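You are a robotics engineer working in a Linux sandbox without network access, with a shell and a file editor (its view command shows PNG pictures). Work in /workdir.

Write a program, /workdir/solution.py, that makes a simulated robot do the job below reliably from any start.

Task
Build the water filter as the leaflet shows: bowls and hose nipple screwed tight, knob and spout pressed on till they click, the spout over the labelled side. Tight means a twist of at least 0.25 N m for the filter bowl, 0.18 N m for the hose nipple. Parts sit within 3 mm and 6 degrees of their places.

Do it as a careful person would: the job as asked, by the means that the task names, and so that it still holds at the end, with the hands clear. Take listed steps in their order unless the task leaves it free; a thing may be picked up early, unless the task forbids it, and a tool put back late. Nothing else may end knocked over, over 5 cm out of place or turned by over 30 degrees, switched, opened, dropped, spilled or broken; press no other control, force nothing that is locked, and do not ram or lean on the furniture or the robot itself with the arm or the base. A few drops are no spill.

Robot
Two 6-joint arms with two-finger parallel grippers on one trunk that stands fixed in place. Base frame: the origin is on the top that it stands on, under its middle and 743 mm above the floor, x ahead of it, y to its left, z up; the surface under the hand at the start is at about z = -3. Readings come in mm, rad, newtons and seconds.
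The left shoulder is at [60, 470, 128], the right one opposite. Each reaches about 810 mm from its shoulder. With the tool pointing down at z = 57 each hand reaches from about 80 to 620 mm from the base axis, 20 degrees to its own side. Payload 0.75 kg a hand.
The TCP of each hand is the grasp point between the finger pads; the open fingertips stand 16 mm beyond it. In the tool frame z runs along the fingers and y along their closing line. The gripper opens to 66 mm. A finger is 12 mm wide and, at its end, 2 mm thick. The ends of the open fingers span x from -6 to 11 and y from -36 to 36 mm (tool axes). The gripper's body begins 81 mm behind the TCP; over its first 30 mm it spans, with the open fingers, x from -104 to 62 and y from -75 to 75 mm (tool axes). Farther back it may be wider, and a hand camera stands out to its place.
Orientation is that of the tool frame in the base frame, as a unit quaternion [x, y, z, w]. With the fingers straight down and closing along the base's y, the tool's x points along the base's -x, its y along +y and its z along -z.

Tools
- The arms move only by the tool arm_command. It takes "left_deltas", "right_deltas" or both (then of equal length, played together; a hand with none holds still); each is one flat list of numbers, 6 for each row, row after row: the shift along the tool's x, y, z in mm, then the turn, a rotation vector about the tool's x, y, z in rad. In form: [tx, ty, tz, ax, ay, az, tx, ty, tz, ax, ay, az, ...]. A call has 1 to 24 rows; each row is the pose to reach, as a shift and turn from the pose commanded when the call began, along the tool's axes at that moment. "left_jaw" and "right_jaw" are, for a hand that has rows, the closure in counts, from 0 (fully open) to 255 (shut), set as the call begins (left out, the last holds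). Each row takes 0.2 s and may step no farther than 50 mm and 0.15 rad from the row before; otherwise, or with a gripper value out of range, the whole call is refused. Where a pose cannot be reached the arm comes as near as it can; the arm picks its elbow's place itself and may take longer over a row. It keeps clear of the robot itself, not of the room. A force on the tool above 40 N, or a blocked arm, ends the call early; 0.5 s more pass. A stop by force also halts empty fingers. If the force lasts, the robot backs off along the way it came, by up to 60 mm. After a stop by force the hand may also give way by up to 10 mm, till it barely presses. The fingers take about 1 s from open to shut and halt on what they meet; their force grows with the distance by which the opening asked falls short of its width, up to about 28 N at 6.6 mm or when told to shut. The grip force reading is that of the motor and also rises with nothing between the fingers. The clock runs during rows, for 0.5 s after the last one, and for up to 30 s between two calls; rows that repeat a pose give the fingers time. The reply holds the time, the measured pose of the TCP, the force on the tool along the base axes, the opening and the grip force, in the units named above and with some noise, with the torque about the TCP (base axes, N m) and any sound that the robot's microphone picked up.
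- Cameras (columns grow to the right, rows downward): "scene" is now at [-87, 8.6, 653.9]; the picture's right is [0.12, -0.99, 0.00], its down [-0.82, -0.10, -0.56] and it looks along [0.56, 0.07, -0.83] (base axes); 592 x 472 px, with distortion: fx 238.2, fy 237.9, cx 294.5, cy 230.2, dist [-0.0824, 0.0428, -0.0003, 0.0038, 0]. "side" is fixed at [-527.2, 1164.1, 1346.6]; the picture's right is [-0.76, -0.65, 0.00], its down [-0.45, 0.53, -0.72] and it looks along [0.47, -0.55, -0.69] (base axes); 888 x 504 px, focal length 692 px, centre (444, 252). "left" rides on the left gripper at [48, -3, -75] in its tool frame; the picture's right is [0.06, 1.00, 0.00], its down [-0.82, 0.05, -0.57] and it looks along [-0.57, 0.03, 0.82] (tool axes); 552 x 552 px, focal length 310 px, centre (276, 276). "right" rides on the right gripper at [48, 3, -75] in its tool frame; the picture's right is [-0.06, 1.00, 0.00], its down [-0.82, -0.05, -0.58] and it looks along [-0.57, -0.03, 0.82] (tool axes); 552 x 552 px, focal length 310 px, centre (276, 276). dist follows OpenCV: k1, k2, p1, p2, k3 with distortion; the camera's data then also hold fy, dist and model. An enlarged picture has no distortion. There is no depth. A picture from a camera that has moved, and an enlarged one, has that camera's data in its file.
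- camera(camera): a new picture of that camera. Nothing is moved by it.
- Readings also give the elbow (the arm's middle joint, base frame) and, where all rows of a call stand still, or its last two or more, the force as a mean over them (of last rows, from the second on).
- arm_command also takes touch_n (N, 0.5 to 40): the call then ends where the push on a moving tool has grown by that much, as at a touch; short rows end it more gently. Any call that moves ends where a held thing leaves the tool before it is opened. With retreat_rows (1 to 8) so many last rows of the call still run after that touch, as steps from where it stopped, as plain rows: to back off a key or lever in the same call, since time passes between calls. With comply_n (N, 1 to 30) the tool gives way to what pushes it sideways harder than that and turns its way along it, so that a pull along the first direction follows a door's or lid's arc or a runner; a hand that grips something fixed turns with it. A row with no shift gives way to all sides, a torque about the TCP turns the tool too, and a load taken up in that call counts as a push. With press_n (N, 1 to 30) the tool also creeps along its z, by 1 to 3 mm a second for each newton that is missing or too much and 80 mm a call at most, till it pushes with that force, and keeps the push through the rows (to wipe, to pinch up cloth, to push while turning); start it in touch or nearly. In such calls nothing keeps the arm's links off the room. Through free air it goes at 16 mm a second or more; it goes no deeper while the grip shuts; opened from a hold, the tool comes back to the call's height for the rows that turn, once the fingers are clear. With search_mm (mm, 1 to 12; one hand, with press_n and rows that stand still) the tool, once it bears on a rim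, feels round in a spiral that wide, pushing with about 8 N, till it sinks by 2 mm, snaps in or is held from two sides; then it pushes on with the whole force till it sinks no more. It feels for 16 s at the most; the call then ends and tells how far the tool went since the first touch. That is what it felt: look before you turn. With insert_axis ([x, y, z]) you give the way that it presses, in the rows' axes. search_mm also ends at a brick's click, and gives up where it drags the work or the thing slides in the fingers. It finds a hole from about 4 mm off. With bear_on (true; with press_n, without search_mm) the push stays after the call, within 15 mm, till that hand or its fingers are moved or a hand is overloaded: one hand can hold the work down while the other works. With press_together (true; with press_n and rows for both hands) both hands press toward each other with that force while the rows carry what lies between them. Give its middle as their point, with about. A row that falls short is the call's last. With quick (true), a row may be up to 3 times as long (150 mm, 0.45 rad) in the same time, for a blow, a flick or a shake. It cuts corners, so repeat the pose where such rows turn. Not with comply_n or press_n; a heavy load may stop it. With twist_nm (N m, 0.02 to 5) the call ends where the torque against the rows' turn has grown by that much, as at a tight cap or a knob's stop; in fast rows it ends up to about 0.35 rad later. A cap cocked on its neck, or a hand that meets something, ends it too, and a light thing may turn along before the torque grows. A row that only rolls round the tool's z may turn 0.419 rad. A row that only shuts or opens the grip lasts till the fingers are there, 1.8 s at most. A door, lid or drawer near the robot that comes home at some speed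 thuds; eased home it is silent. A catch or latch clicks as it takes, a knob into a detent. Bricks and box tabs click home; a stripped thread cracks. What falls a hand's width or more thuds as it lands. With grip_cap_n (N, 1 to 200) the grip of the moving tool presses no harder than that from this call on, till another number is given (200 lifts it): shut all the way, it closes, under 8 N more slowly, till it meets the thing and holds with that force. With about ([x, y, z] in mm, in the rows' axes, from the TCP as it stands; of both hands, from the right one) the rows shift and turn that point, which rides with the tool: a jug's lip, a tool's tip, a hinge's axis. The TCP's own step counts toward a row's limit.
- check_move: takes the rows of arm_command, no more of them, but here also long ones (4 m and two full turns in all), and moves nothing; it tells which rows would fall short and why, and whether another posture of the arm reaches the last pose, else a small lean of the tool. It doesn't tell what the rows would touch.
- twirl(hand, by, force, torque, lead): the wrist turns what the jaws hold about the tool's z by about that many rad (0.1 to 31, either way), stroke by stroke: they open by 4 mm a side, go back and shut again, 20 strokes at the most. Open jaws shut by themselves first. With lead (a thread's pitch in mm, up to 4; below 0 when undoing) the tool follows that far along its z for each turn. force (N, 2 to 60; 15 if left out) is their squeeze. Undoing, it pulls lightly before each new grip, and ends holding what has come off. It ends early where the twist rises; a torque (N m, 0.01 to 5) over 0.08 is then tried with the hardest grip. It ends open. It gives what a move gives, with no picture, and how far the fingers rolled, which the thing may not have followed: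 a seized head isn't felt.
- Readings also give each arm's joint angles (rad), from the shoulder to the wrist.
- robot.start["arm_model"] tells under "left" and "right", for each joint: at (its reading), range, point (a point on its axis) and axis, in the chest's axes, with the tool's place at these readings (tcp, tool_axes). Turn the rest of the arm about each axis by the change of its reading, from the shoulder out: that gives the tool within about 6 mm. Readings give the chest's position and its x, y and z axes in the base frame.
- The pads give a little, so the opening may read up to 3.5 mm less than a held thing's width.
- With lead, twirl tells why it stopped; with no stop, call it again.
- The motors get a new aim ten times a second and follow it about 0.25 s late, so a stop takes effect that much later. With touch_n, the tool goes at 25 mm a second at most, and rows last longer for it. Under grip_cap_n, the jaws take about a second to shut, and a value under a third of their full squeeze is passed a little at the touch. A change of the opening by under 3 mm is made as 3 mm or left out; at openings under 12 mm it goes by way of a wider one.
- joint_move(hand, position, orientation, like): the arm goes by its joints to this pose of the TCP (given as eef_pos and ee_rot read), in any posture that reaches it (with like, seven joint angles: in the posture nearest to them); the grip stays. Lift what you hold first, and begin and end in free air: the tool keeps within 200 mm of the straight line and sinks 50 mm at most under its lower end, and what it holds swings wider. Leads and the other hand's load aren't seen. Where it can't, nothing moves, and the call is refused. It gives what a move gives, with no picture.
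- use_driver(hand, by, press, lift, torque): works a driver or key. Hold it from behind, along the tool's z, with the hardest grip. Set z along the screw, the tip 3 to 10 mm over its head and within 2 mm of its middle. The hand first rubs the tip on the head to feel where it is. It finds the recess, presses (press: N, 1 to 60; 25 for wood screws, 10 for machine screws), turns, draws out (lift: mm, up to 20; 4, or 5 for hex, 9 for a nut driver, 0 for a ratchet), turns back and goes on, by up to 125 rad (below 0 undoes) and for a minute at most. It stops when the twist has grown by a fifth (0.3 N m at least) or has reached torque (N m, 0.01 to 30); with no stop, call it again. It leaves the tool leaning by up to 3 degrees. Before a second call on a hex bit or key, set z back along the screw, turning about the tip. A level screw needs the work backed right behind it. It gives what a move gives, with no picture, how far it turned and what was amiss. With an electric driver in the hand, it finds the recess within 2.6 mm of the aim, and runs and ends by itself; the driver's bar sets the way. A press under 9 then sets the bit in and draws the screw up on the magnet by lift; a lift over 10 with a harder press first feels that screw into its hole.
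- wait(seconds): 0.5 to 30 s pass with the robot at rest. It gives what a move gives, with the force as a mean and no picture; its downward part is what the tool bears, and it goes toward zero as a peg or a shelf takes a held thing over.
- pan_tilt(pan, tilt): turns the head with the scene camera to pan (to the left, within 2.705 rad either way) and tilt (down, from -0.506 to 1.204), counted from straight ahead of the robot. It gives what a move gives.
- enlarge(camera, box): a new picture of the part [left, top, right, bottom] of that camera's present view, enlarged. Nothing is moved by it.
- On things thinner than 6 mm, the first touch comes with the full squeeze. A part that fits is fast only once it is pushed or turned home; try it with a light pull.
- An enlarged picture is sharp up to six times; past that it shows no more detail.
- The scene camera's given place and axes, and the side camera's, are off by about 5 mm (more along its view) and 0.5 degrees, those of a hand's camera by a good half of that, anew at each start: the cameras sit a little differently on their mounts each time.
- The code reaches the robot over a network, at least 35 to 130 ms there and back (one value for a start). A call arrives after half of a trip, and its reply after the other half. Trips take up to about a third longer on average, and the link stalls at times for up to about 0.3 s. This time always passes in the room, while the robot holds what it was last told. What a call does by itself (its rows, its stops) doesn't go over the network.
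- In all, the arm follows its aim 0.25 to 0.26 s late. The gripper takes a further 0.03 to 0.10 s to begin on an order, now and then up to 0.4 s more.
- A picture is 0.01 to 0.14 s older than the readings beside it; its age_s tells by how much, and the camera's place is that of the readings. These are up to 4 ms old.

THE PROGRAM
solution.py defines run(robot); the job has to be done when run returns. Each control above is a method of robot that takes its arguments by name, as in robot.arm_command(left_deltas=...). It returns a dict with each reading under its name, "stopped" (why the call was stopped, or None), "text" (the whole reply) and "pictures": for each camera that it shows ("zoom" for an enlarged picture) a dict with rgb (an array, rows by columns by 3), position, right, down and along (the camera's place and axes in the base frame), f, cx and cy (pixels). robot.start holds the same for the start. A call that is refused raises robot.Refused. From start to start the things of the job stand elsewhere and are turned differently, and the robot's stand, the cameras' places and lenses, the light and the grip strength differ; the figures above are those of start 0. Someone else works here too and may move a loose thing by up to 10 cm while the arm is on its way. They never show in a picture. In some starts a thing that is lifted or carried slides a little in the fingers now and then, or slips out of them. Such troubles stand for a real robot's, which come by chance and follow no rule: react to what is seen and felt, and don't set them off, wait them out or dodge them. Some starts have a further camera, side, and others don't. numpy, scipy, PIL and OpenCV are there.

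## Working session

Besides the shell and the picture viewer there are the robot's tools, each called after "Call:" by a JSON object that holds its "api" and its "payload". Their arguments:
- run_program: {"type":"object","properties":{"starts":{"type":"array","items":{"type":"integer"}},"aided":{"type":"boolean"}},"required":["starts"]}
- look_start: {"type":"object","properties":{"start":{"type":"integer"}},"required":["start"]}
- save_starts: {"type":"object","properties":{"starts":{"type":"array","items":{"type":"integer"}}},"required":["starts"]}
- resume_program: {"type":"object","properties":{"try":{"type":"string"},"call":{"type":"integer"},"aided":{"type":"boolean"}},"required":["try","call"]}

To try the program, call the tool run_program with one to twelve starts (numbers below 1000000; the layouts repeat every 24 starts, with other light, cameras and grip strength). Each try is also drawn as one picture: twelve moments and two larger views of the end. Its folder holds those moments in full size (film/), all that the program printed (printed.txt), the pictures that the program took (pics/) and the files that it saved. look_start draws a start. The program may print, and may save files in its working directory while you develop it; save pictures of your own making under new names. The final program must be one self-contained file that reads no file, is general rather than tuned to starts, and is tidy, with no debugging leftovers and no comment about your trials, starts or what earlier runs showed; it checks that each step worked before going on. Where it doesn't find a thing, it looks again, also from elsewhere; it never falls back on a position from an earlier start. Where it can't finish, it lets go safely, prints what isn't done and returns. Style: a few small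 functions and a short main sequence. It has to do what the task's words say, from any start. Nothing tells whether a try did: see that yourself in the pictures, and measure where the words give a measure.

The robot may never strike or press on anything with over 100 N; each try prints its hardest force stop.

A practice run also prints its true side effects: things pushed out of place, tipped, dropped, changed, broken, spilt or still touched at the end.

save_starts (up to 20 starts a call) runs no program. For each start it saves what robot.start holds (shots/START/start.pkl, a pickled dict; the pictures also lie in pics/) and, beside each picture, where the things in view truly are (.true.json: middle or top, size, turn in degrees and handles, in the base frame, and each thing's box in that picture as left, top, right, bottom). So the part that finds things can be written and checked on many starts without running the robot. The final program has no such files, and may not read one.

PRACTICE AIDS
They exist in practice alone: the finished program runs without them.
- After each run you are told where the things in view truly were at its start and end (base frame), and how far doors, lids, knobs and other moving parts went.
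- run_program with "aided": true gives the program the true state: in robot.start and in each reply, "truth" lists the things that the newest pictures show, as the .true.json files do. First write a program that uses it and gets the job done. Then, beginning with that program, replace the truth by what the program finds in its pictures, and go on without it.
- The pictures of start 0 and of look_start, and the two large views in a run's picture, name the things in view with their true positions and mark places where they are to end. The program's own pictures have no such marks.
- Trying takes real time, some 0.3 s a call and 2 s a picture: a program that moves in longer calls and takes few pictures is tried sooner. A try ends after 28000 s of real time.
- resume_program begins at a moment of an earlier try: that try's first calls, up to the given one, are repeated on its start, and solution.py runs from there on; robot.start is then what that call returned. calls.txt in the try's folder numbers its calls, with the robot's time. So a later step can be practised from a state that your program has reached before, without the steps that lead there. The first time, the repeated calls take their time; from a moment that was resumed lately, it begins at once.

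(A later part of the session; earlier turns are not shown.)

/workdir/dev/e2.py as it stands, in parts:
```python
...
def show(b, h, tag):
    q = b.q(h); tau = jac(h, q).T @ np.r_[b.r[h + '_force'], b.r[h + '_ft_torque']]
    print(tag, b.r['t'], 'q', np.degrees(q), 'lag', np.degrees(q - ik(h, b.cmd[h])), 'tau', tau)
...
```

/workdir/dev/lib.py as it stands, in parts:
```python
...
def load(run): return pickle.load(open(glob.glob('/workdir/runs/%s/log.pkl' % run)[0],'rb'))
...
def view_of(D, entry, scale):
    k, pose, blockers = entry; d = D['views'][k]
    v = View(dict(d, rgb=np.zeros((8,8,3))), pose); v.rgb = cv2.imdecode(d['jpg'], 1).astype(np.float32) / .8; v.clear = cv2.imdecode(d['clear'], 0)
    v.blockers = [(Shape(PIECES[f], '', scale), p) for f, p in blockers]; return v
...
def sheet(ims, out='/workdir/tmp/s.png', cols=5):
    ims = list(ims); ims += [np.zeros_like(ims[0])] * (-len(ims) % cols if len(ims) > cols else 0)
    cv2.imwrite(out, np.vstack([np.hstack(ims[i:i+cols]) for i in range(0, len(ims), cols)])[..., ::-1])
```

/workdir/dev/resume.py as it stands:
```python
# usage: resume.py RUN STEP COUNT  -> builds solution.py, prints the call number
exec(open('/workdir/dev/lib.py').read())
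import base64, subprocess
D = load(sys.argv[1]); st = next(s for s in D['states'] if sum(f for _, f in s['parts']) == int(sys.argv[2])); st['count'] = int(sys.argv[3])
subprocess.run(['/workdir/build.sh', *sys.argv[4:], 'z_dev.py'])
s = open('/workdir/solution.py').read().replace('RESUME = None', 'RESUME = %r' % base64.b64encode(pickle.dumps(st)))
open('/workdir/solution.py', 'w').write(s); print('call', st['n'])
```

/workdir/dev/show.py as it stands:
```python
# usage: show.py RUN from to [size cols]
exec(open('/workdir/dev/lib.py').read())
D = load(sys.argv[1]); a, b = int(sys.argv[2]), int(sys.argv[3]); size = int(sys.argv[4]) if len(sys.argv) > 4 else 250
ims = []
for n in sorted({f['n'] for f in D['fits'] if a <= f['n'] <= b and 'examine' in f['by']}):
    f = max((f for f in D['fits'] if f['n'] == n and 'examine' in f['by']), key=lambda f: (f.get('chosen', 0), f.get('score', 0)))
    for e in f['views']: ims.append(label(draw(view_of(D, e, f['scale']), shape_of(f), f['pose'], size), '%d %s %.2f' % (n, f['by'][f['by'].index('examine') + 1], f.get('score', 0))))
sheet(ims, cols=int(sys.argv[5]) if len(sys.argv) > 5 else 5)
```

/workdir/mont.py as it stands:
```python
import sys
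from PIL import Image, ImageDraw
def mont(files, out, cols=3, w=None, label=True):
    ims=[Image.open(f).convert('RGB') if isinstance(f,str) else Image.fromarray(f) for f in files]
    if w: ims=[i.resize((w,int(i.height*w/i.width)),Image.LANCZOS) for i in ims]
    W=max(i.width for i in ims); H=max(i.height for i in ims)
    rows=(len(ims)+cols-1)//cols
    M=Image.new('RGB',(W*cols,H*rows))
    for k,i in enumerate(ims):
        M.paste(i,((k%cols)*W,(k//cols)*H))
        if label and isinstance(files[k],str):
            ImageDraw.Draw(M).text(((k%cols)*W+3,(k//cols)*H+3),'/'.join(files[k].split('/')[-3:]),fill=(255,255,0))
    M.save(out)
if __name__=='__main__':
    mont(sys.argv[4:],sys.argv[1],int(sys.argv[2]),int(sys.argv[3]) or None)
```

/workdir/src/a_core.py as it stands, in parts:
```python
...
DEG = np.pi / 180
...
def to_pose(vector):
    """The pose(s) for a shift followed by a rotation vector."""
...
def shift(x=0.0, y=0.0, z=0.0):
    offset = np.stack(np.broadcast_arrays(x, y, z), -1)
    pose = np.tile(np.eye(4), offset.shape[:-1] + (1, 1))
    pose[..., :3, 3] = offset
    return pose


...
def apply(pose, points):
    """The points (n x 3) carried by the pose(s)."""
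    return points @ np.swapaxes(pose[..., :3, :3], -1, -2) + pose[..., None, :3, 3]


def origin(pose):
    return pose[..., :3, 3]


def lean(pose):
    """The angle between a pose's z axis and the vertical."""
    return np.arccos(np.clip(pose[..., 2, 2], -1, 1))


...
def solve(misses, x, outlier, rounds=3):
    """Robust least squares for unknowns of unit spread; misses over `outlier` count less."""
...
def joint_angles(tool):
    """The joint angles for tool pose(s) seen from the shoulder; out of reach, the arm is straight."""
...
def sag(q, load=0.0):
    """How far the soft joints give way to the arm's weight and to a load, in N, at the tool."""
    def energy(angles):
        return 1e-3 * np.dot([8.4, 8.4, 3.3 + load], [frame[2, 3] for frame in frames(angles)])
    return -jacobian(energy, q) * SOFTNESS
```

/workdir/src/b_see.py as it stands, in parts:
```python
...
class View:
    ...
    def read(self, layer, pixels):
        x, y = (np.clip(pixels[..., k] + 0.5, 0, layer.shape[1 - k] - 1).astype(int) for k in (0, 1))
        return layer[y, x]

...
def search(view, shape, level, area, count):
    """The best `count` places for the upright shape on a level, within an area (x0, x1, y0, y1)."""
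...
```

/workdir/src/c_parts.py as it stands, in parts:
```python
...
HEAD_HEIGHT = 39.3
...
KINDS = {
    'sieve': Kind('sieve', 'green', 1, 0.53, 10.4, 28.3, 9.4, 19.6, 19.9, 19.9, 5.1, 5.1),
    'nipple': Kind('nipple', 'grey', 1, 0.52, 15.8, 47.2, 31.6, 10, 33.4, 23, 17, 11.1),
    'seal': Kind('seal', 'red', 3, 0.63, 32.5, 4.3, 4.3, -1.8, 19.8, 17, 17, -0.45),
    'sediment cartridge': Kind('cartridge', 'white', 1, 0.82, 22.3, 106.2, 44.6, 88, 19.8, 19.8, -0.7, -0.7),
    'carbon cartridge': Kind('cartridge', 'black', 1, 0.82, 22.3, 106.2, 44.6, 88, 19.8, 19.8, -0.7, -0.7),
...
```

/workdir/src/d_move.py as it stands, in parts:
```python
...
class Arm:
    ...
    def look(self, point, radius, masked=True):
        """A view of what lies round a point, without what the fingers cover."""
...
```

```bash
cd /workdir && cat > lg <<'EOF'
#!/bin/sh
# lg RUN [grep-pattern]
grep -v "^  File\|^    \|^Traceback" /workdir/runs/$1/log.txt | sed -e "s/ the commanded pose is now the measured one.*//" -e 's/  */ /g' -e 's/\[ /[/g' | grep -E "${2:-.}" | cut -c1-${3:-170}
EOF
chmod +x lg; ./lg 017_start25 | grep -v "settle take"; ./lg 017_start34; ./lg 017_start29 "STEP|leave|lowered|tamp|rolled|TROUBLE|screw n"; python3 dev/show.py 017_start25 0 130 300 4
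```

```text
[47 104s] === STEP 0 sieve
[47 104s] take sieve left [347.9 322.7 -3.7] tilt 0.00
[50 123s] see take sieve l score 0.76 0.73 moved [0.6 0.1 -1.5] tilt [-0.1 -0.3] head [50.3 314.9 -40.9] gap 40.2
[57 131s] see measure_hold sieve l score 0.51 0.52 moved [-2.2 0.8 -4.1] tilt [8.9 -4.5] head [50. 316.6 -7.8] gap 7.8
[59 137s] see measure_hold sieve l score 0.51 0.38 moved [-0.1 0.7 1.4] tilt [-0.9 1.1] head [2.3 187.4 35.3] gap 7.8
[69 146s] settle put 9 [0.9 -0.2 0.6]
[75 151s] lowered [0.3 0.1 0.5] F [0.2, -1.7, 2.6]
[80 156s] see leave sieve l score 0.83 0.81 moved [1. -0.5 -0. ] tilt [1. -1.2] head [0.7 183.6 5.1] gap 39.8
[80 156s] === STEP 1 nipple
[80 156s] take nipple left [468.9 291.5 -3.8] tilt 0.00
[83 166s] see take nipple l score 0.39 0.25 moved [1. -0.3 0.6] tilt [-0.3 0.2] head [177.7 284.4 -38.8] gap 48.0
[90 174s] see measure_hold nipple l score 0.43 0.45 moved [0.1 0. -1.7] tilt [-0.6 -0.6] head [177.6 284.9 -5.9] gap 29.2
[92 182s] see measure_hold nipple l score 0.35 0.37 moved [-0.4 1.3 4. ] tilt [-4.2 4. ] head [1. 185.5 52.9] gap 29.2
[95 185s] settle put 2 [-0.1 0. 0.3]
[96 186s] lowered [0.6 -0.7 8.3] F [1.7, -2.6, 9.7]
[98 187s] see measure_hold nipple l score 0.34 0.32 moved [0.3 -0.3 -0.6] tilt [0.5 -0.7] head [0.3 183.9 31. ] gap 29.2
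[100 189s] settle put 1 [0.2 -0.4 -0.7]
[102 190s] lowered [1.2 -1. 7.6] F [1.9, -2.5, 14.8]
[104 192s] see measure_hold nipple l score 0.35 0.21 moved [-0.1 0.3 0.1] tilt [-0.1 -0.1] head [-1.7 185.5 32.9] gap 29.2
[109 196s] settle put 4 [0.2 -0.3 -0.1]
[111 198s] lowered [0.7 -1.2 7.5] F [-0.5, -0.7, 15.1]
[113 199s] see measure_hold nipple l score 0.36 0.22 moved [0.2 -0.1 0. ] tilt [-0.1 0.1] head [-0.1 184.6 33.3] gap 29.2
[117 203s] settle put 3 [0.3 -0.4 1.4]
[119 204s] lowered [1.6 -1.4 7.6] F [0.1, -1.3, 11.3]
[120 205s] TROUBLE the nipple does not go in ['put', 'move', 'fit', 'run', '<module>', '_run_code']
<run_path>.Trouble: the nipple does not go in
[49 101s] === STEP 0 sieve
[49 101s] take sieve left [353.2 365.9 -4.2] tilt 0.00
[52 122s] see take sieve l score 0.71 0.76 moved [-0.4 2.4 -1.2] tilt [-0.4 -0.4] head [21.7 284.9 -40.5] gap 40.1
[53 125s] settle take 0 [0.1 -0.1 -0.5]
[54 126s] settle take 0 [-0.8 0.2 -0.2]
[56 129s] TROUBLE the sieve is not in the hand ['measure_hold', 'take', 'move', 'fit', 'run', '<module>']
<run_path>.Trouble: the sieve is not in the hand
[48 103s] === STEP 0 sieve
[68 147s] lowered [1.2 -0.4 -0.2] F [3.1, 1.5, 3.7]
[73 151s] see leave sieve l score 0.78 0.85 moved [1.1 -0.7 -0.2] tilt [1.6 -0.2] head [0.9 183.3 4.8] gap 40.3
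[73 151s] === STEP 1 nipple
[95 176s] lowered [0.1 -1. 2.4] F [-0.9, 1.3, 13.2]
[105 184s] lowered [0.6 -0.2 0.1] F [1.0, 0.2, 7.3]
[110 188s] see leave nipple l score 0.43 0.41 moved [0.1 0. 2. ] tilt [-0.3 -0.9] head [-0.2 184.1 19.2] gap 46.2
[117 204s] rolled 5.69 z 45.9 F [4.3, -3.3, 6.9] M [0.03, 0.17, 0.15] 27.7
[123 215s] rolled 5.69 z 43.4 F [2.8, -1.4, 2.4] M [-0.2, 0.23, 0.13] 27.7
[128 224s] rolled 5.69 z 41.3 F [3.9, -3.7, 3.1] M [-0.06, 0.18, 0.07] 27.7
[133 234s] rolled 5.68 z 38.8 F [4.1, -4.0, 1.3] M [-0.1, 0.09, 0.47] 27.7
[141 245s] rolled 1.07 z 37.9 F [1.7, 0.4, 0.5] M [-0.13, -0.05, -0.41] 27.7
[148 251s] rolled 0.04 z 38.7 F [-0.2, -0.2, 0.2] M [-0.1, -0.06, -0.29] 27.6
[152 254s] see screw nipple l score 0.42 0.42 moved [0.4 -0.1 1. ] tilt [-0.2 -0.8] head [0.1 184. 12.2] gap 65.5
[152 254s] === STEP 2 seal
[165 278s] lowered [0.8 -0.8 -1.1] F [0.5, -0.5, 3.6]
[170 282s] see leave seal l score 0.89 0.89 moved [-0.1 -1.1 -0.8] tilt [0.1 0.1] head [-0.1 99.8 -1.3] gap 39.7
[170 282s] === STEP 3 seal
[186 307s] lowered [0.6 -1.4 1.3] F [-0.2, 1.2, 2.3]
[191 312s] see leave seal l score 0.89 0.90 moved [0.9 -0.6 5.9] tilt [1.1 -5. ] head [1. -0.7 6. ] gap 40.7
[195 316s] settle tamp 2 [-0.1 0.5 0.6]
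[200 322s] see tamp seal l score 0.90 0.90 moved [0.9 -0.4 -0.6] tilt [-0.7 -0.1] head [0.9 -0.5 -1.1] gap 45.8
[200 322s] === STEP 4 seal
[213 344s] lowered [-0.4 0.2 0.4] F [0.2, -0.7, 3.2]
[218 348s] see leave seal l score 0.87 0.87 moved [-0.6 -0. 4.8] tilt [5.2 2.7] head [-0.7 -101. 4.8] gap 39.7
[225 355s] settle tamp 5 [0.1 0.2 0. ]
[230 360s] see tamp seal l score 0.86 0.88 moved [-0.1 0. 0.9] tilt [-0.4 0.9] head [-0.2 -101. 0.5] gap 45.6
[230 360s] === STEP 5 sediment cartridge
[253 389s] lowered [-0.4 -0.4 -0.1] F [3.6, -4.3, 4.9]
[258 393s] see leave sedime l score 0.82 0.84 moved [0.1 -0.6 0.1] tilt [0.2 -0. ] head [0.1 100.3 -0.6] gap 58.1
[258 393s] === STEP 6 carbon cartridge
[279 418s] lowered [0.7 -0.4 -0.3] F [-0.4, 0.2, 5.2]
[284 422s] see leave carbon l score 0.74 0.74 moved [0.7 -0.3 -0.6] tilt [0.3 -0. ] head [0.7 -0.4 -1.4] gap 58.3
[284 422s] === STEP 7 clay cartridge
[303 445s] lowered [-0.2 0.2 -0.2] F [0.4, 0.1, 4.0]
[308 449s] see leave clay c l score 0.84 0.84 moved [-0.5 -0.1 -0.2] tilt [0.3 -0. ] head [-0.5 -101.1 -0.9] gap 58.0
[308 449s] === STEP 8 plug
[329 476s] lowered [1. -1.2 5. ] F [1.8, -0.5, 10.6]
[337 482s] lowered [1.9 -1.7 3.4] F [1.7, -0.8, 10.8]
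[345 488s] lowered [1.5 -1.3 3.3] F [2.1, -0.1, 10.9]
[355 496s] lowered [0.8 -1.3 2.2] F [-1.3, 0.3, 10.2]
[356 498s] TROUBLE the plug does not go in ['put', 'move', 'fit', 'run', '<module>', '_run_code']
```

View /workdir/tmp/s.png

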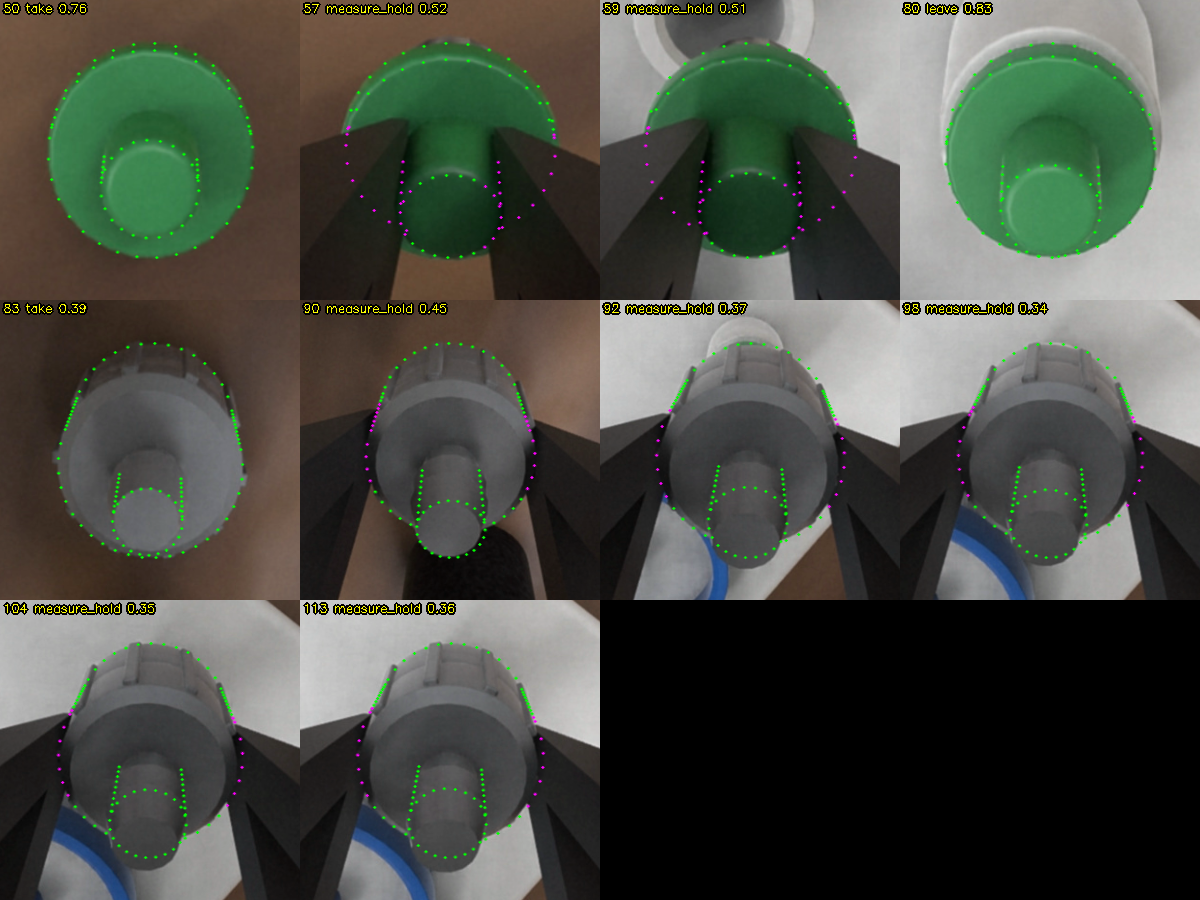

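```bash
cd /workdir && cat >> dev/lib.py <<'EOF'
TN = {'sieve':'sieve','nipple':'nipple','seal':'seal','cartridge':'cartridge','plug':'plug','bowl':'bowl','knob':'knob','spout':'spout'}
HT = {k.form: k.height for k in KINDS.values()}
def chosen(D):
    out = []
    for n in sorted({f['n'] for f in D['fits'] if 'examine' in f['by']}):
        f = max((f for f in D['fits'] if f['n'] == n and 'examine' in f['by']), key=lambda f: (f.get('chosen', 0), f.get('score', 0)))
        f['what'] = f['by'][f['by'].index('examine') + 1]; f['first'] = next(g for g in D['fits'] if g['n'] == n and 'examine' in g['by'])
        c = next(c for c in D['calls'] if c['n'] == n); f['mid'] = origin(f['pose'] @ shift(z=HT[f['form']] * f['scale'] / 2))
        T = [t for t in c['r'].get('truth') or [] if f['form'] in t['name']]
        f['truth'] = min(T, key=lambda t: norm(t['centre'] - f['mid'])) if T else None
        out.append(f)
    return out
def true_frame(F):
    A = np.array([f['mid'] for f in F if f['truth'] and f['what'] != 'measure_hold' and f['form'] != 'spout']); B = np.array([f['truth']['centre'] for f in F if f['truth'] and f['what'] != 'measure_hold' and f['form'] != 'spout'])
    c = A.mean(0); x = solve(lambda x: (apply(shift(*c) @ to_pose(x * [20,20,20,.004,.004,.01]) @ shift(*-c), B) - A).ravel() / .5, np.zeros(6), 100, 3)
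    x = solve(lambda x: (apply(shift(*c) @ to_pose(x * [20,20,20,.004,.004,.01]) @ shift(*-c), B) - A).ravel() / .5, x, 2, 5)
    return shift(*c) @ to_pose(x * [20,20,20,.004,.004,.01]) @ shift(*-c)
EOF
cat > dev/cmp.py <<'EOF'
exec(open('/workdir/dev/lib.py').read())
for run in sys.argv[2:]:
    D = load(run); F = chosen(D); W = true_frame(F)
    for f in F:
        if f['truth'] and re.search(sys.argv[1], f['form'] + ' ' + f['what']): print(run[-2:], f['n'], f['form'], f['what'][:7], 'err', f['mid'] - apply(W, np.array([f['truth']['centre']]))[0], 'tilt %.1f true' % (lean(f['pose']) / DEG), f['truth']['tilt'])
EOF
python3 dev/cmp.py 'sieve|nipple|plug' 017_start0 017_start25 017_start29; python3 dev/show.py 017_start29 308 360 300 4
```

```text
t0 52 sieve take err [ 0.51 -0.52 -1.49] tilt 0.6 true 0
t0 60 sieve measure err [ 0.74 -0.12 -2.08] tilt 6.0 true 0
t0 62 sieve measure err [ 1.22 -1.19 -2.89] tilt 3.3 true 7
t0 78 sieve leave err [ 0.73 -0.21 -0.7 ] tilt 1.4 true 0
t0 80 nipple take err [-0.4   0.31  0.38] tilt 0.5 true 0
t0 87 nipple measure err [ 1.12  0.7  -2.57] tilt 2.2 true 0
t0 89 nipple measure err [ 1.5  -0.71 -2.91] tilt 0.2 true 2
t0 105 nipple leave err [-0.04  0.59  0.99] tilt 0.9 true 0
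t0 156 nipple screw err [ 0.02 -0.22  1.22] tilt 1.3 true 0
t0 375 plug take err [-0.25 -0.39 -0.58] tilt 0.8 true 0
t0 384 plug measure err [-0.15  0.39  0.2 ] tilt 0.7 true 1
25 50 sieve take err [ 0.26  0.07 -2.1 ] tilt 0.3 true 0
25 57 sieve measure err [ 1.22 -0.3  -6.59] tilt 10.0 true 0
25 59 sieve measure err [ 1.26 -0.89 -4.06] tilt 1.4 true 10
25 80 sieve leave err [ 0.07 -0.03 -0.01] tilt 1.6 true 0
25 83 nipple take err [-0.35 -0.04  0.53] tilt 0.3 true 0
25 90 nipple measure err [ 0.58  0.11 -0.88] tilt 0.9 true 0
25 92 nipple measure err [-0.37  2.56  3.7 ] tilt 5.8 true 2
25 98 nipple measure err [-0.26  2.21  3.91] tilt 0.9 true 6
25 104 nipple measure err [-0.4   3.05  3.72] tilt 0.1 true 6
25 113 nipple measure err [0.12 2.25 4.06] tilt 0.2 true 7
29 51 sieve take err [-0.73  0.01 -1.72] tilt 1.4 true 0
29 59 sieve measure err [-0.72 -1.09 -6.05] tilt 7.7 true 1
29 61 sieve measure err [ 1.75 -1.21 -5.96] tilt 0.6 true 8
29 73 sieve leave err [-0.35 -0.39 -0.54] tilt 1.6 true 0
29 75 nipple take err [-0.06  0.13  0.85] tilt 0.4 true 0
29 82 nipple measure err [ 0.71  0.06 -1.51] tilt 2.1 true 0
29 84 nipple measure err [ 0.32 -0.14 -1.86] tilt 1.0 true 2
29 97 nipple measure err [ 0.6   0.15 -2.39] tilt 0.5 true 3
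29 110 nipple leave err [0.14 0.06 1.06] tilt 0.9 true 0
29 152 nipple screw err [ 0.46 -0.08  0.69] tilt 0.9 true 0
29 310 plug take err [-0.3  -1.11 -1.19] tilt 0.2 true 0
29 317 plug measure err [-0.45  0.07 -1.19] tilt 3.1 true 0
29 319 plug measure err [-0.25 -0.21 -0.61] tilt 0.6 true 3
29 331 plug measure err [ 0.6  -0.68 -0.78] tilt 1.3 true 3
29 339 plug measure err [ 0.54 -0.66 -0.52] tilt 1.0 true 4
29 347 plug measure err [-0.14 -0.72 -1.62] tilt 1.0 true 3
```

View /workdir/tmp/s.png

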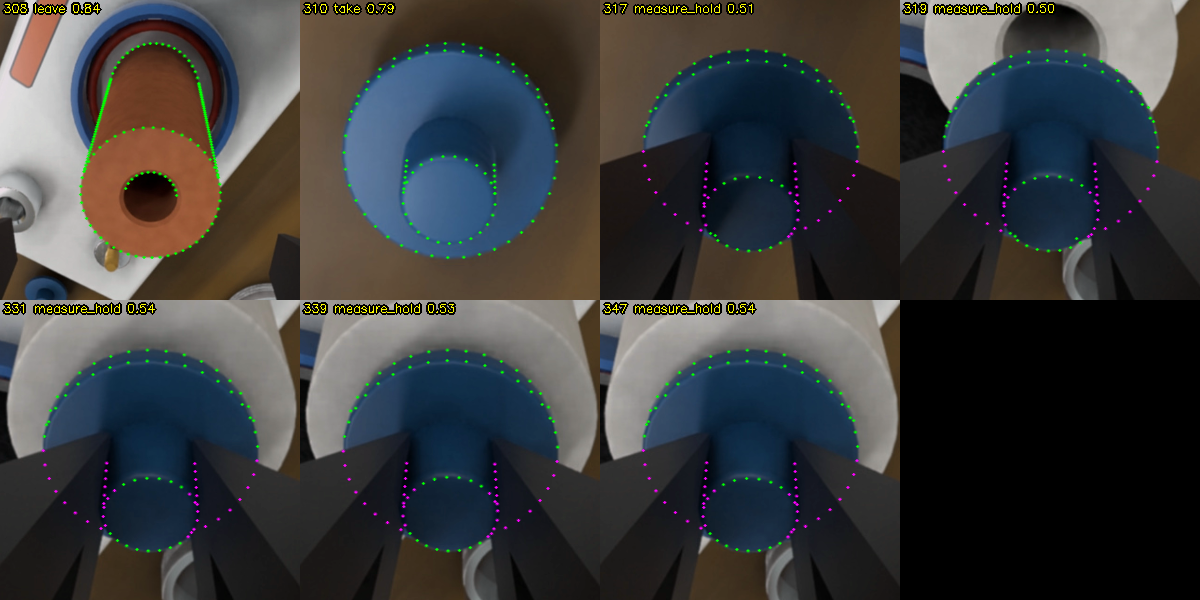

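```bash
cd /workdir
cat > dev/servo.py <<'EOF'
exec(open('/workdir/dev/lib.py').read())
def track(D, name):
    sh = shift(60, 470 if name == 'left' else -470, 128); aim = None; out = []
    for c in D['calls']:
        r = c['r']
        if name + '_eef_pos' not in r: continue
        T = shift(*r[name + '_eef_pos']); T[:3, :3] = Rotation.from_quat(r[name + '_ee_rot']).as_matrix()
        q = joint_angles(inv(sh) @ T)
        if c['control'] == 'joint_move' and c['kw']['hand'] == name:
            aim = shift(*c['kw']['position']); aim[:3, :3] = Rotation.from_quat(c['kw']['orientation']).as_matrix()
        elif name + '_deltas' in c['kw']:
            aim = T if r['stopped'] else aim @ to_pose(c['kw'][name + '_deltas'][-6:])
        else: continue
        out.append(dict(n=c['n'], by=c['by'], q=q, a=joint_angles(inv(sh) @ aim), T=T, F=r[name + '_force']))
    return out
if __name__ == '__main__':
  R = track(load(sys.argv[1]), sys.argv[2])
  for p, c in zip(R, R[1:]):
    if int(sys.argv[3]) <= c['n'] <= int(sys.argv[4]): print(c['n'], c['by'][3][:6], 'da', (c['a'] - p['a'])[:5] / DEG, 'dq', (c['q'] - p['q'])[:5] / DEG, 'lag', (c['a'] + sag(c['q']) - c['q'])[:5] / DEG)
EOF
python3 dev/servo.py 017_start0 left 246 263;  python3 dev/servo.py 017_start0 left 331 356
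```

```text
246 put da [ 0.46 -0.15  1.59  0.17 -1.86] dq [-0.1   0.03  1.27  0.25 -1.2 ] lag [ 0.12 -0.69  0.72 -0.14 -0.23]
247 settle da [ 0.41  0.69  0.18 -0.28 -0.31] dq [ 0.03 -0.04  0.53 -0.07 -0.65] lag [ 0.5   0.03  0.37 -0.35  0.1 ]
248 settle da [-0.47 -0.04 -0.81  0.32  0.2 ] dq [ 0.    0.01  0.01  0.02 -0.03] lag [ 0.03 -0.02 -0.44 -0.05  0.33]
249 settle da [ 0.    0.01 -0.17  0.04  0.14] dq [ 0.01  0.05 -0.21  0.18  0.37] lag [ 0.02 -0.06 -0.4  -0.19  0.1 ]
250 settle da [ 0.01 -0.74  0.38 -0.28 -0.24] dq [ 0.05 -0.12  0.07 -0.35 -0.2 ] lag [-0.03 -0.67 -0.09 -0.12  0.06]
251 settle da [ 0.05  0.65 -0.42  0.21  0.15] dq [ 0.02  0.   -0.    0.01  0.01] lag [ 0.01 -0.02 -0.5   0.08  0.21]
252 settle da [ 0.02  0.    0.43  0.08 -0.22] dq [-0.01  0.06 -0.07 -0.02 -0.25] lag [ 0.04 -0.07 -0.01  0.18  0.24]
253 settle da [-0.01  0.05 -0.07  0.11  0.23] dq [-0.04 -0.05  0.06  0.03  0.26] lag [ 0.07  0.04 -0.14  0.26  0.22]
254 settle da [-0.04 -0.05  0.06  0.13 -0.13] dq [ 0.05  0.01  0.02  0.35 -0.04] lag [-0.02 -0.02 -0.1   0.04  0.12]
255 settle da [ 0.05  0.01 -0.5  -0.38  0.17] dq [-0.01  0.05 -0.46 -0.5   0.48] lag [ 0.04 -0.06 -0.13  0.16 -0.18]
256 lower da [-0.01  0.05  1.32  0.32 -0.78] dq [-0.05 -0.04  0.93  0.22 -1.05] lag [0.07 0.02 0.26 0.26 0.09]
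257 lower da [-0.05  0.85  0.43  0.06 -0.59] dq [ 0.03  0.08  0.74  0.   -0.82] lag [-0.    0.79 -0.05  0.32  0.32]
258 lower da [ 0.03  0.15  0.14 -0.04 -0.63] dq [ 0.01  0.43  0.03 -0.11 -0.25] lag [ 0.02  0.51  0.06  0.39 -0.06]
259 lower da [ 0.01 -0.53  0.71 -0.01 -0.51] dq [ 0.01 -0.02  0.56  0.37 -0.66] lag [0.02 0.   0.2  0.01 0.1 ]
260 lower da [ 0.01  0.84  0.42 -0.14 -0.58] dq [-0.03  0.35  0.33 -0.25 -0.41] lag [ 0.06  0.49  0.29  0.13 -0.08]
261 lower da [-0.03 -0.5   0.41  0.17 -0.57] dq [-0.02  0.1   0.31  0.28 -0.68] lag [ 0.05 -0.11  0.39  0.01  0.04]
262 lower da [-0.02  0.1   0.41 -0.1  -0.55] dq [ 0.01 -0.06  0.46 -0.06 -0.56] lag [ 0.02  0.04  0.33 -0.03  0.04]
263 lower da [ 0.01  0.91  0.4  -0.01 -0.6 ] dq [ 0.07  0.31  0.19 -0.06 -0.4 ] lag [-0.04  0.65  0.54  0.02 -0.16]
331 put da [-0.43  0.62  2.65 -0.11 -2.76] dq [-0.24  0.35  2.71 -0.07 -3.1 ] lag [-0.31  0.51  0.79  0.08 -0.43]
332 settle da [ 0.98 -1.46  0.12 -0.    0.3 ] dq [ 0.17 -0.11  0.47  0.17  0.01] lag [ 0.49 -0.84  0.43 -0.09 -0.14]
333 settle da [-0.43  0.7  -0.9  -0.18 -0.13] dq [ 0.05  0.05 -0.1  -0.08 -0.27] lag [ 0.02 -0.2  -0.37 -0.19 -0.01]
334 settle da [ 0.05  0.05 -0.13 -0.17  0.13] dq [ 0.03  0.02 -0.21 -0.21  0.06] lag [ 0.04 -0.17 -0.29 -0.15  0.07]
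335 settle da [ 0.03  0.02  0.38 -0.04  0.15] dq [-0.06 -0.04  0.07  0.12  0.04] lag [ 0.13 -0.11  0.02 -0.31  0.18]
336 settle da [-0.06 -0.04  0.07 -0.01  0.06] dq [0. 0. 0. 0. 0.] lag [ 0.07 -0.15  0.09 -0.31  0.24]
337 settle da [ 0.    0.    0.   -0.04  0.08] dq [ 0.04  0.01 -0.04 -0.12  0.63] lag [ 0.03 -0.16  0.13 -0.24 -0.31]
338 settle da [ 0.04  0.01 -0.04  0.14 -0.58] dq [ 0.02  0.04 -0.16 -0.12 -0.35] lag [ 0.04 -0.19  0.25  0.02 -0.54]
339 lower da [ 0.02  0.04  0.92  0.13 -0.63] dq [-0.1   0.02  0.99  0.2  -1.3 ] lag [ 0.17 -0.16  0.18 -0.05  0.13]
340 lower da [-0.1   0.02  0.54  0.17 -0.23] dq [ 0.07 -0.04  0.3  -0.13 -0.06] lag [-0.   -0.11  0.41  0.25 -0.04]
341 lower da [ 0.07 -0.04  0.53 -0.12 -0.87] dq [ 0.02  0.01  0.09 -0.05 -0.26] lag [ 0.04 -0.15  0.85  0.18 -0.64]
342 lower da [ 0.02  0.01  0.51 -0.04 -0.54] dq [-0.02  0.09  0.1   0.07 -0.28] lag [ 0.09 -0.23  1.27  0.07 -0.9 ]
343 put da [-0.11 -0.1  -4.21  0.01  3.88] dq [ 0.05 -0.   -2.76 -0.04  3.03] lag [-0.06 -0.33 -0.18  0.12 -0.05]
345 put da [-0.46 -0.95  2.6   0.2  -2.26] dq [-0.3  -0.13  1.66  0.28 -1.92] lag [-0.22 -1.16  0.76  0.04 -0.38]
346 settle da [ 0.93 -0.21  0.19 -0.36  0.37] dq [ 0.13 -0.2   0.31 -0.24  0.03] lag [ 0.57 -1.17  0.64 -0.07 -0.05]
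347 settle da [-0.42 -0.08 -0.41  0.42  0.03] dq [ 0.06 -0.09  0.11  0.04  0.13] lag [ 0.09 -1.16  0.11  0.31 -0.15]
348 settle da [ 0.06  0.77 -0.45  0.02 -0.33] dq [-0.05 -0.02 -0.02  0.17 -0.41] lag [ 0.2  -0.37 -0.31  0.16 -0.06]
349 settle da [-0.05 -0.02  0.48 -0.11  0.31] dq [-0.    0.02 -0.07  0.    0.05] lag [ 0.15 -0.4   0.24  0.05  0.2 ]
350 settle da [-0.    0.02 -0.07  0.01  0.2 ] dq [0. 0. 0. 0. 0.] lag [ 0.15 -0.38  0.16  0.06  0.4 ]
351 settle da [0.   0.   0.   0.   0.17] dq [ 0.08  0.03 -0.01 -0.2   0.69] lag [ 0.07 -0.42  0.18  0.26 -0.12]
352 settle da [ 0.08  0.03 -0.01  0.01 -0.47] dq [-0.03  0.03 -0.02  0.16 -0.45] lag [ 0.18 -0.41  0.19  0.11 -0.14]
353 lower da [-0.03  0.03  0.95 -0.27 -0.51] dq [-0.05 -0.06  1.39 -0.01 -1.07] lag [ 0.19 -0.32 -0.25 -0.15  0.41]
354 lower da [-0.05 -0.06 -0.35  0.35 -0.34] dq [ 0.    0.03 -0.12  0.1   0.14] lag [ 0.15 -0.42 -0.48  0.11 -0.08]
355 lower da [ 0.    0.03  1.4  -0.28 -0.74] dq [ 0.05  0.02  0.23 -0.15 -0.46] lag [ 0.1  -0.4   0.7  -0.02 -0.35]
356 lower da [ 0.05  0.02  0.51  0.19 -0.54] dq [ 0.01 -0.03  0.19 -0.   -0.16] lag [ 0.14 -0.35  1.02  0.16 -0.74]
```

```bash
cd /workdir && python3 - <<'EOF'
exec(open('/workdir/dev/lib.py').read())
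D=load('017_start34')
for c in D['calls'][48:]:
    print(c['n'],c['control'],c['r'].get('t'),c['r'].get('left_eef_pos'),[t['centre'] for t in c['r'].get('truth') or [] if 'sieve' in t['name']], len(c['kw'].get('left_deltas',[]))//6)
print(D['calls'][-1]['r']['text'])
EOF
ls runs/017_start34 runs/017_start34/pics | head -30; du -sh runs
```

```text
49 enlarge None None [[356.0, 365.0, 8.0]] 0
50 arm_command 119.9 [260.3, 469.0, 320.3] [[356.0, 365.0, 8.0]] 0
51 arm_command 122.5 [359.7, 364.9, 79.8] [[354.0, 373.0, 8.0]] 10
52 enlarge None None [[350.0, 389.0, 8.0]] 0
53 arm_command 124.7 [358.5, 366.7, 42.8] [[341.0, 428.0, 8.0]] 6
54 arm_command 125.9 [357.8, 367.3, 28.4] [[341.0, 428.0, 8.0]] 3
55 arm_command 127.0 [356.4, 367.9, 26.3] [[341.0, 428.0, 8.0]] 1
56 arm_command 128.8 [359.5, 366.2, 66.3] [[341.0, 428.0, 8.0]] 6
t: 128.8
left_eef_pos: [359.5, 366.2, 66.3]
left_ee_rot: [0.111, 0.994, -0.011, -0.007]
left_force: [0.4, -0.7, -4.6]
left_ft_torque: [-0.01, -0.07, 0.09]
left_opening: 0.0
left_gripper_force: 23.6
left_joint angles: [0.318, 0.019, 0.0, 2.115, 0.03, 1.018, 0.08]
left_elbow: [122.1, 450.0, 426.9]
right_eef_pos: [260.6, -468.7, 319.4]
right_ee_rot: [0.001, 1.0, 0.0, -0.001]
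right_force: [1.5, 1.3, -2.0]
right_ft_torque: [-0.04, -0.07, -0.13]
right_opening: 65.9
right_gripper_force: 0.0
right_joint angles: [0.007, -0.471, 0.0, 1.714, 0.0, 1.901, 0.007]
right_elbow: [-23.0, -470.9, 421.9]
left joints allow a turn about the tool's z of: [3.142, -2.967]
chest position: [0.1, 0.2, 127.9]
chest axes: [[1.0, 0.0, 0.0], [0.0, 1.0, 0.0], [0.0, 0.0, 1.0]]
head pan, tilt: [0.12, 1.0]
runs/017_start34:
calls.txt
film
film.png
log.pkl
log.txt
pics
printed.txt
solution.py

runs/017_start34/pics:
000_left.json
000_left.png
000_right.json
000_right.png
000_scene.json
000_scene.png
000_side.json
000_side.png
007_scene.json
007_scene.png
008_zoom.json
008_zoom.png
009_zoom.json
009_zoom.png
010_zoom.json
010_zoom.png
011_zoom.json
011_zoom.png
012_zoom.json
312M	runs
```

```bash
cd /workdir && python3 dev/cmp.py 'seal measure|cartridge measure' 017_start0 017_start29 | head -30; cat > dev/prof.py <<'EOF'
# fits profile parameters to all upright views of a form
exec(open('/workdir/dev/lib.py').read())
def gather(form, runs):
    out = []
    for run in runs:
        D = load(run); F = chosen(D)
        if not F: continue
        st = D['state']; table = st['head'][2, 3] - HEAD_HEIGHT * st['scale']
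        for f in F:
            if f['form'] == form and f['truth'] and f['truth']['tilt'] == 0: out.append((view_of(D, f['views'][-1], f['scale']), f, table, st))
    return out
def enhance(im, size=600):
    im = cv2.resize(im, (size, size)).astype(np.float32); l = np.log(im + 6); d = l - cv2.GaussianBlur(l, (0, 0), 12)
    return np.clip(128 + 50 * (l - l.mean()) + 420 * d, 0, 255).astype(np.uint8)
if __name__ == '__main__':
    G = gather(sys.argv[1], sys.argv[3:]); print([(f['n'], f['what']) for v, f, *_ in G])
    sheet([enhance(G[int(k)][0].rgb, 420) for k in sys.argv[2].split(',')], cols=3)
EOF
python3 dev/prof.py nipple 0,1,2,3,4,6 017_start0 017_start29
```

```text
t0 164 seal measure err [-0.31 -0.06  0.28] tilt 0.4 true 0
t0 167 seal measure err [ 0.73  0.33 -0.49] tilt 0.2 true 0
t0 186 seal measure err [ 0.12 -0.32 -1.24] tilt 2.3 true 0
t0 188 seal measure err [ 0.19 -0.42  0.23] tilt 2.1 true 3
t0 221 seal measure err [0.29 0.22 0.03] tilt 0.8 true 1
t0 223 seal measure err [-0.66 -0.09  0.66] tilt 0.2 true 0
t0 243 cartridge measure err [-0.12  0.57 -0.05] tilt 0.6 true 0
t0 245 cartridge measure err [ 0.58 -0.29  0.88] tilt 0.2 true 0
t0 282 cartridge measure err [ 0.    0.3  -0.67] tilt 0.5 true 0
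t0 284 cartridge measure err [ 0.55 -0.26  0.12] tilt 0.4 true 0
t0 297 cartridge measure err [0.07 0.03 0.34] tilt 0.2 true 0
t0 328 cartridge measure err [-0.25 -0.04  0.6 ] tilt 0.7 true 1
t0 330 cartridge measure err [-0.36  0.19  0.8 ] tilt 0.1 true 0
t0 344 cartridge measure err [ 0.53 -0.58  0.94] tilt 0.4 true 0
t0 358 cartridge measure err [0.7  0.14 0.86] tilt 0.3 true 0
29 159 seal measure err [0.38 0.17 0.65] tilt 0.7 true 0
29 161 seal measure err [-0.46  0.2   0.08] tilt 0.4 true 1
29 180 seal measure err [0.04 0.08 0.16] tilt 0.2 true 0
29 182 seal measure err [-0.39  0.15 -0.09] tilt 0.6 true 0
29 207 seal measure err [-0.34  0.31 -0.1 ] tilt 0.5 true 0
29 209 seal measure err [0.28 0.36 0.58] tilt 0.6 true 1
29 240 cartridge measure err [-0.47 -0.15  0.08] tilt 0.2 true 0
29 242 cartridge measure err [-0.06  0.08  0.43] tilt 2.0 true 2
29 266 cartridge measure err [-0.18  0.51  0.02] tilt 0.5 true 0
29 268 cartridge measure err [ 0.44 -0.22  0.54] tilt 1.3 true 1
29 291 cartridge measure err [-0.46 -0.61 -0.1 ] tilt 0.3 true 0
29 293 cartridge measure err [-0.63  0.2   0.56] tilt 0.3 true 0
[(80, 'take'), (87, 'measure_hold'), (105, 'leave'), (156, 'screw'), (75, 'take'), (82, 'measure_hold'), (110, 'leave'), (152, 'screw')]
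```

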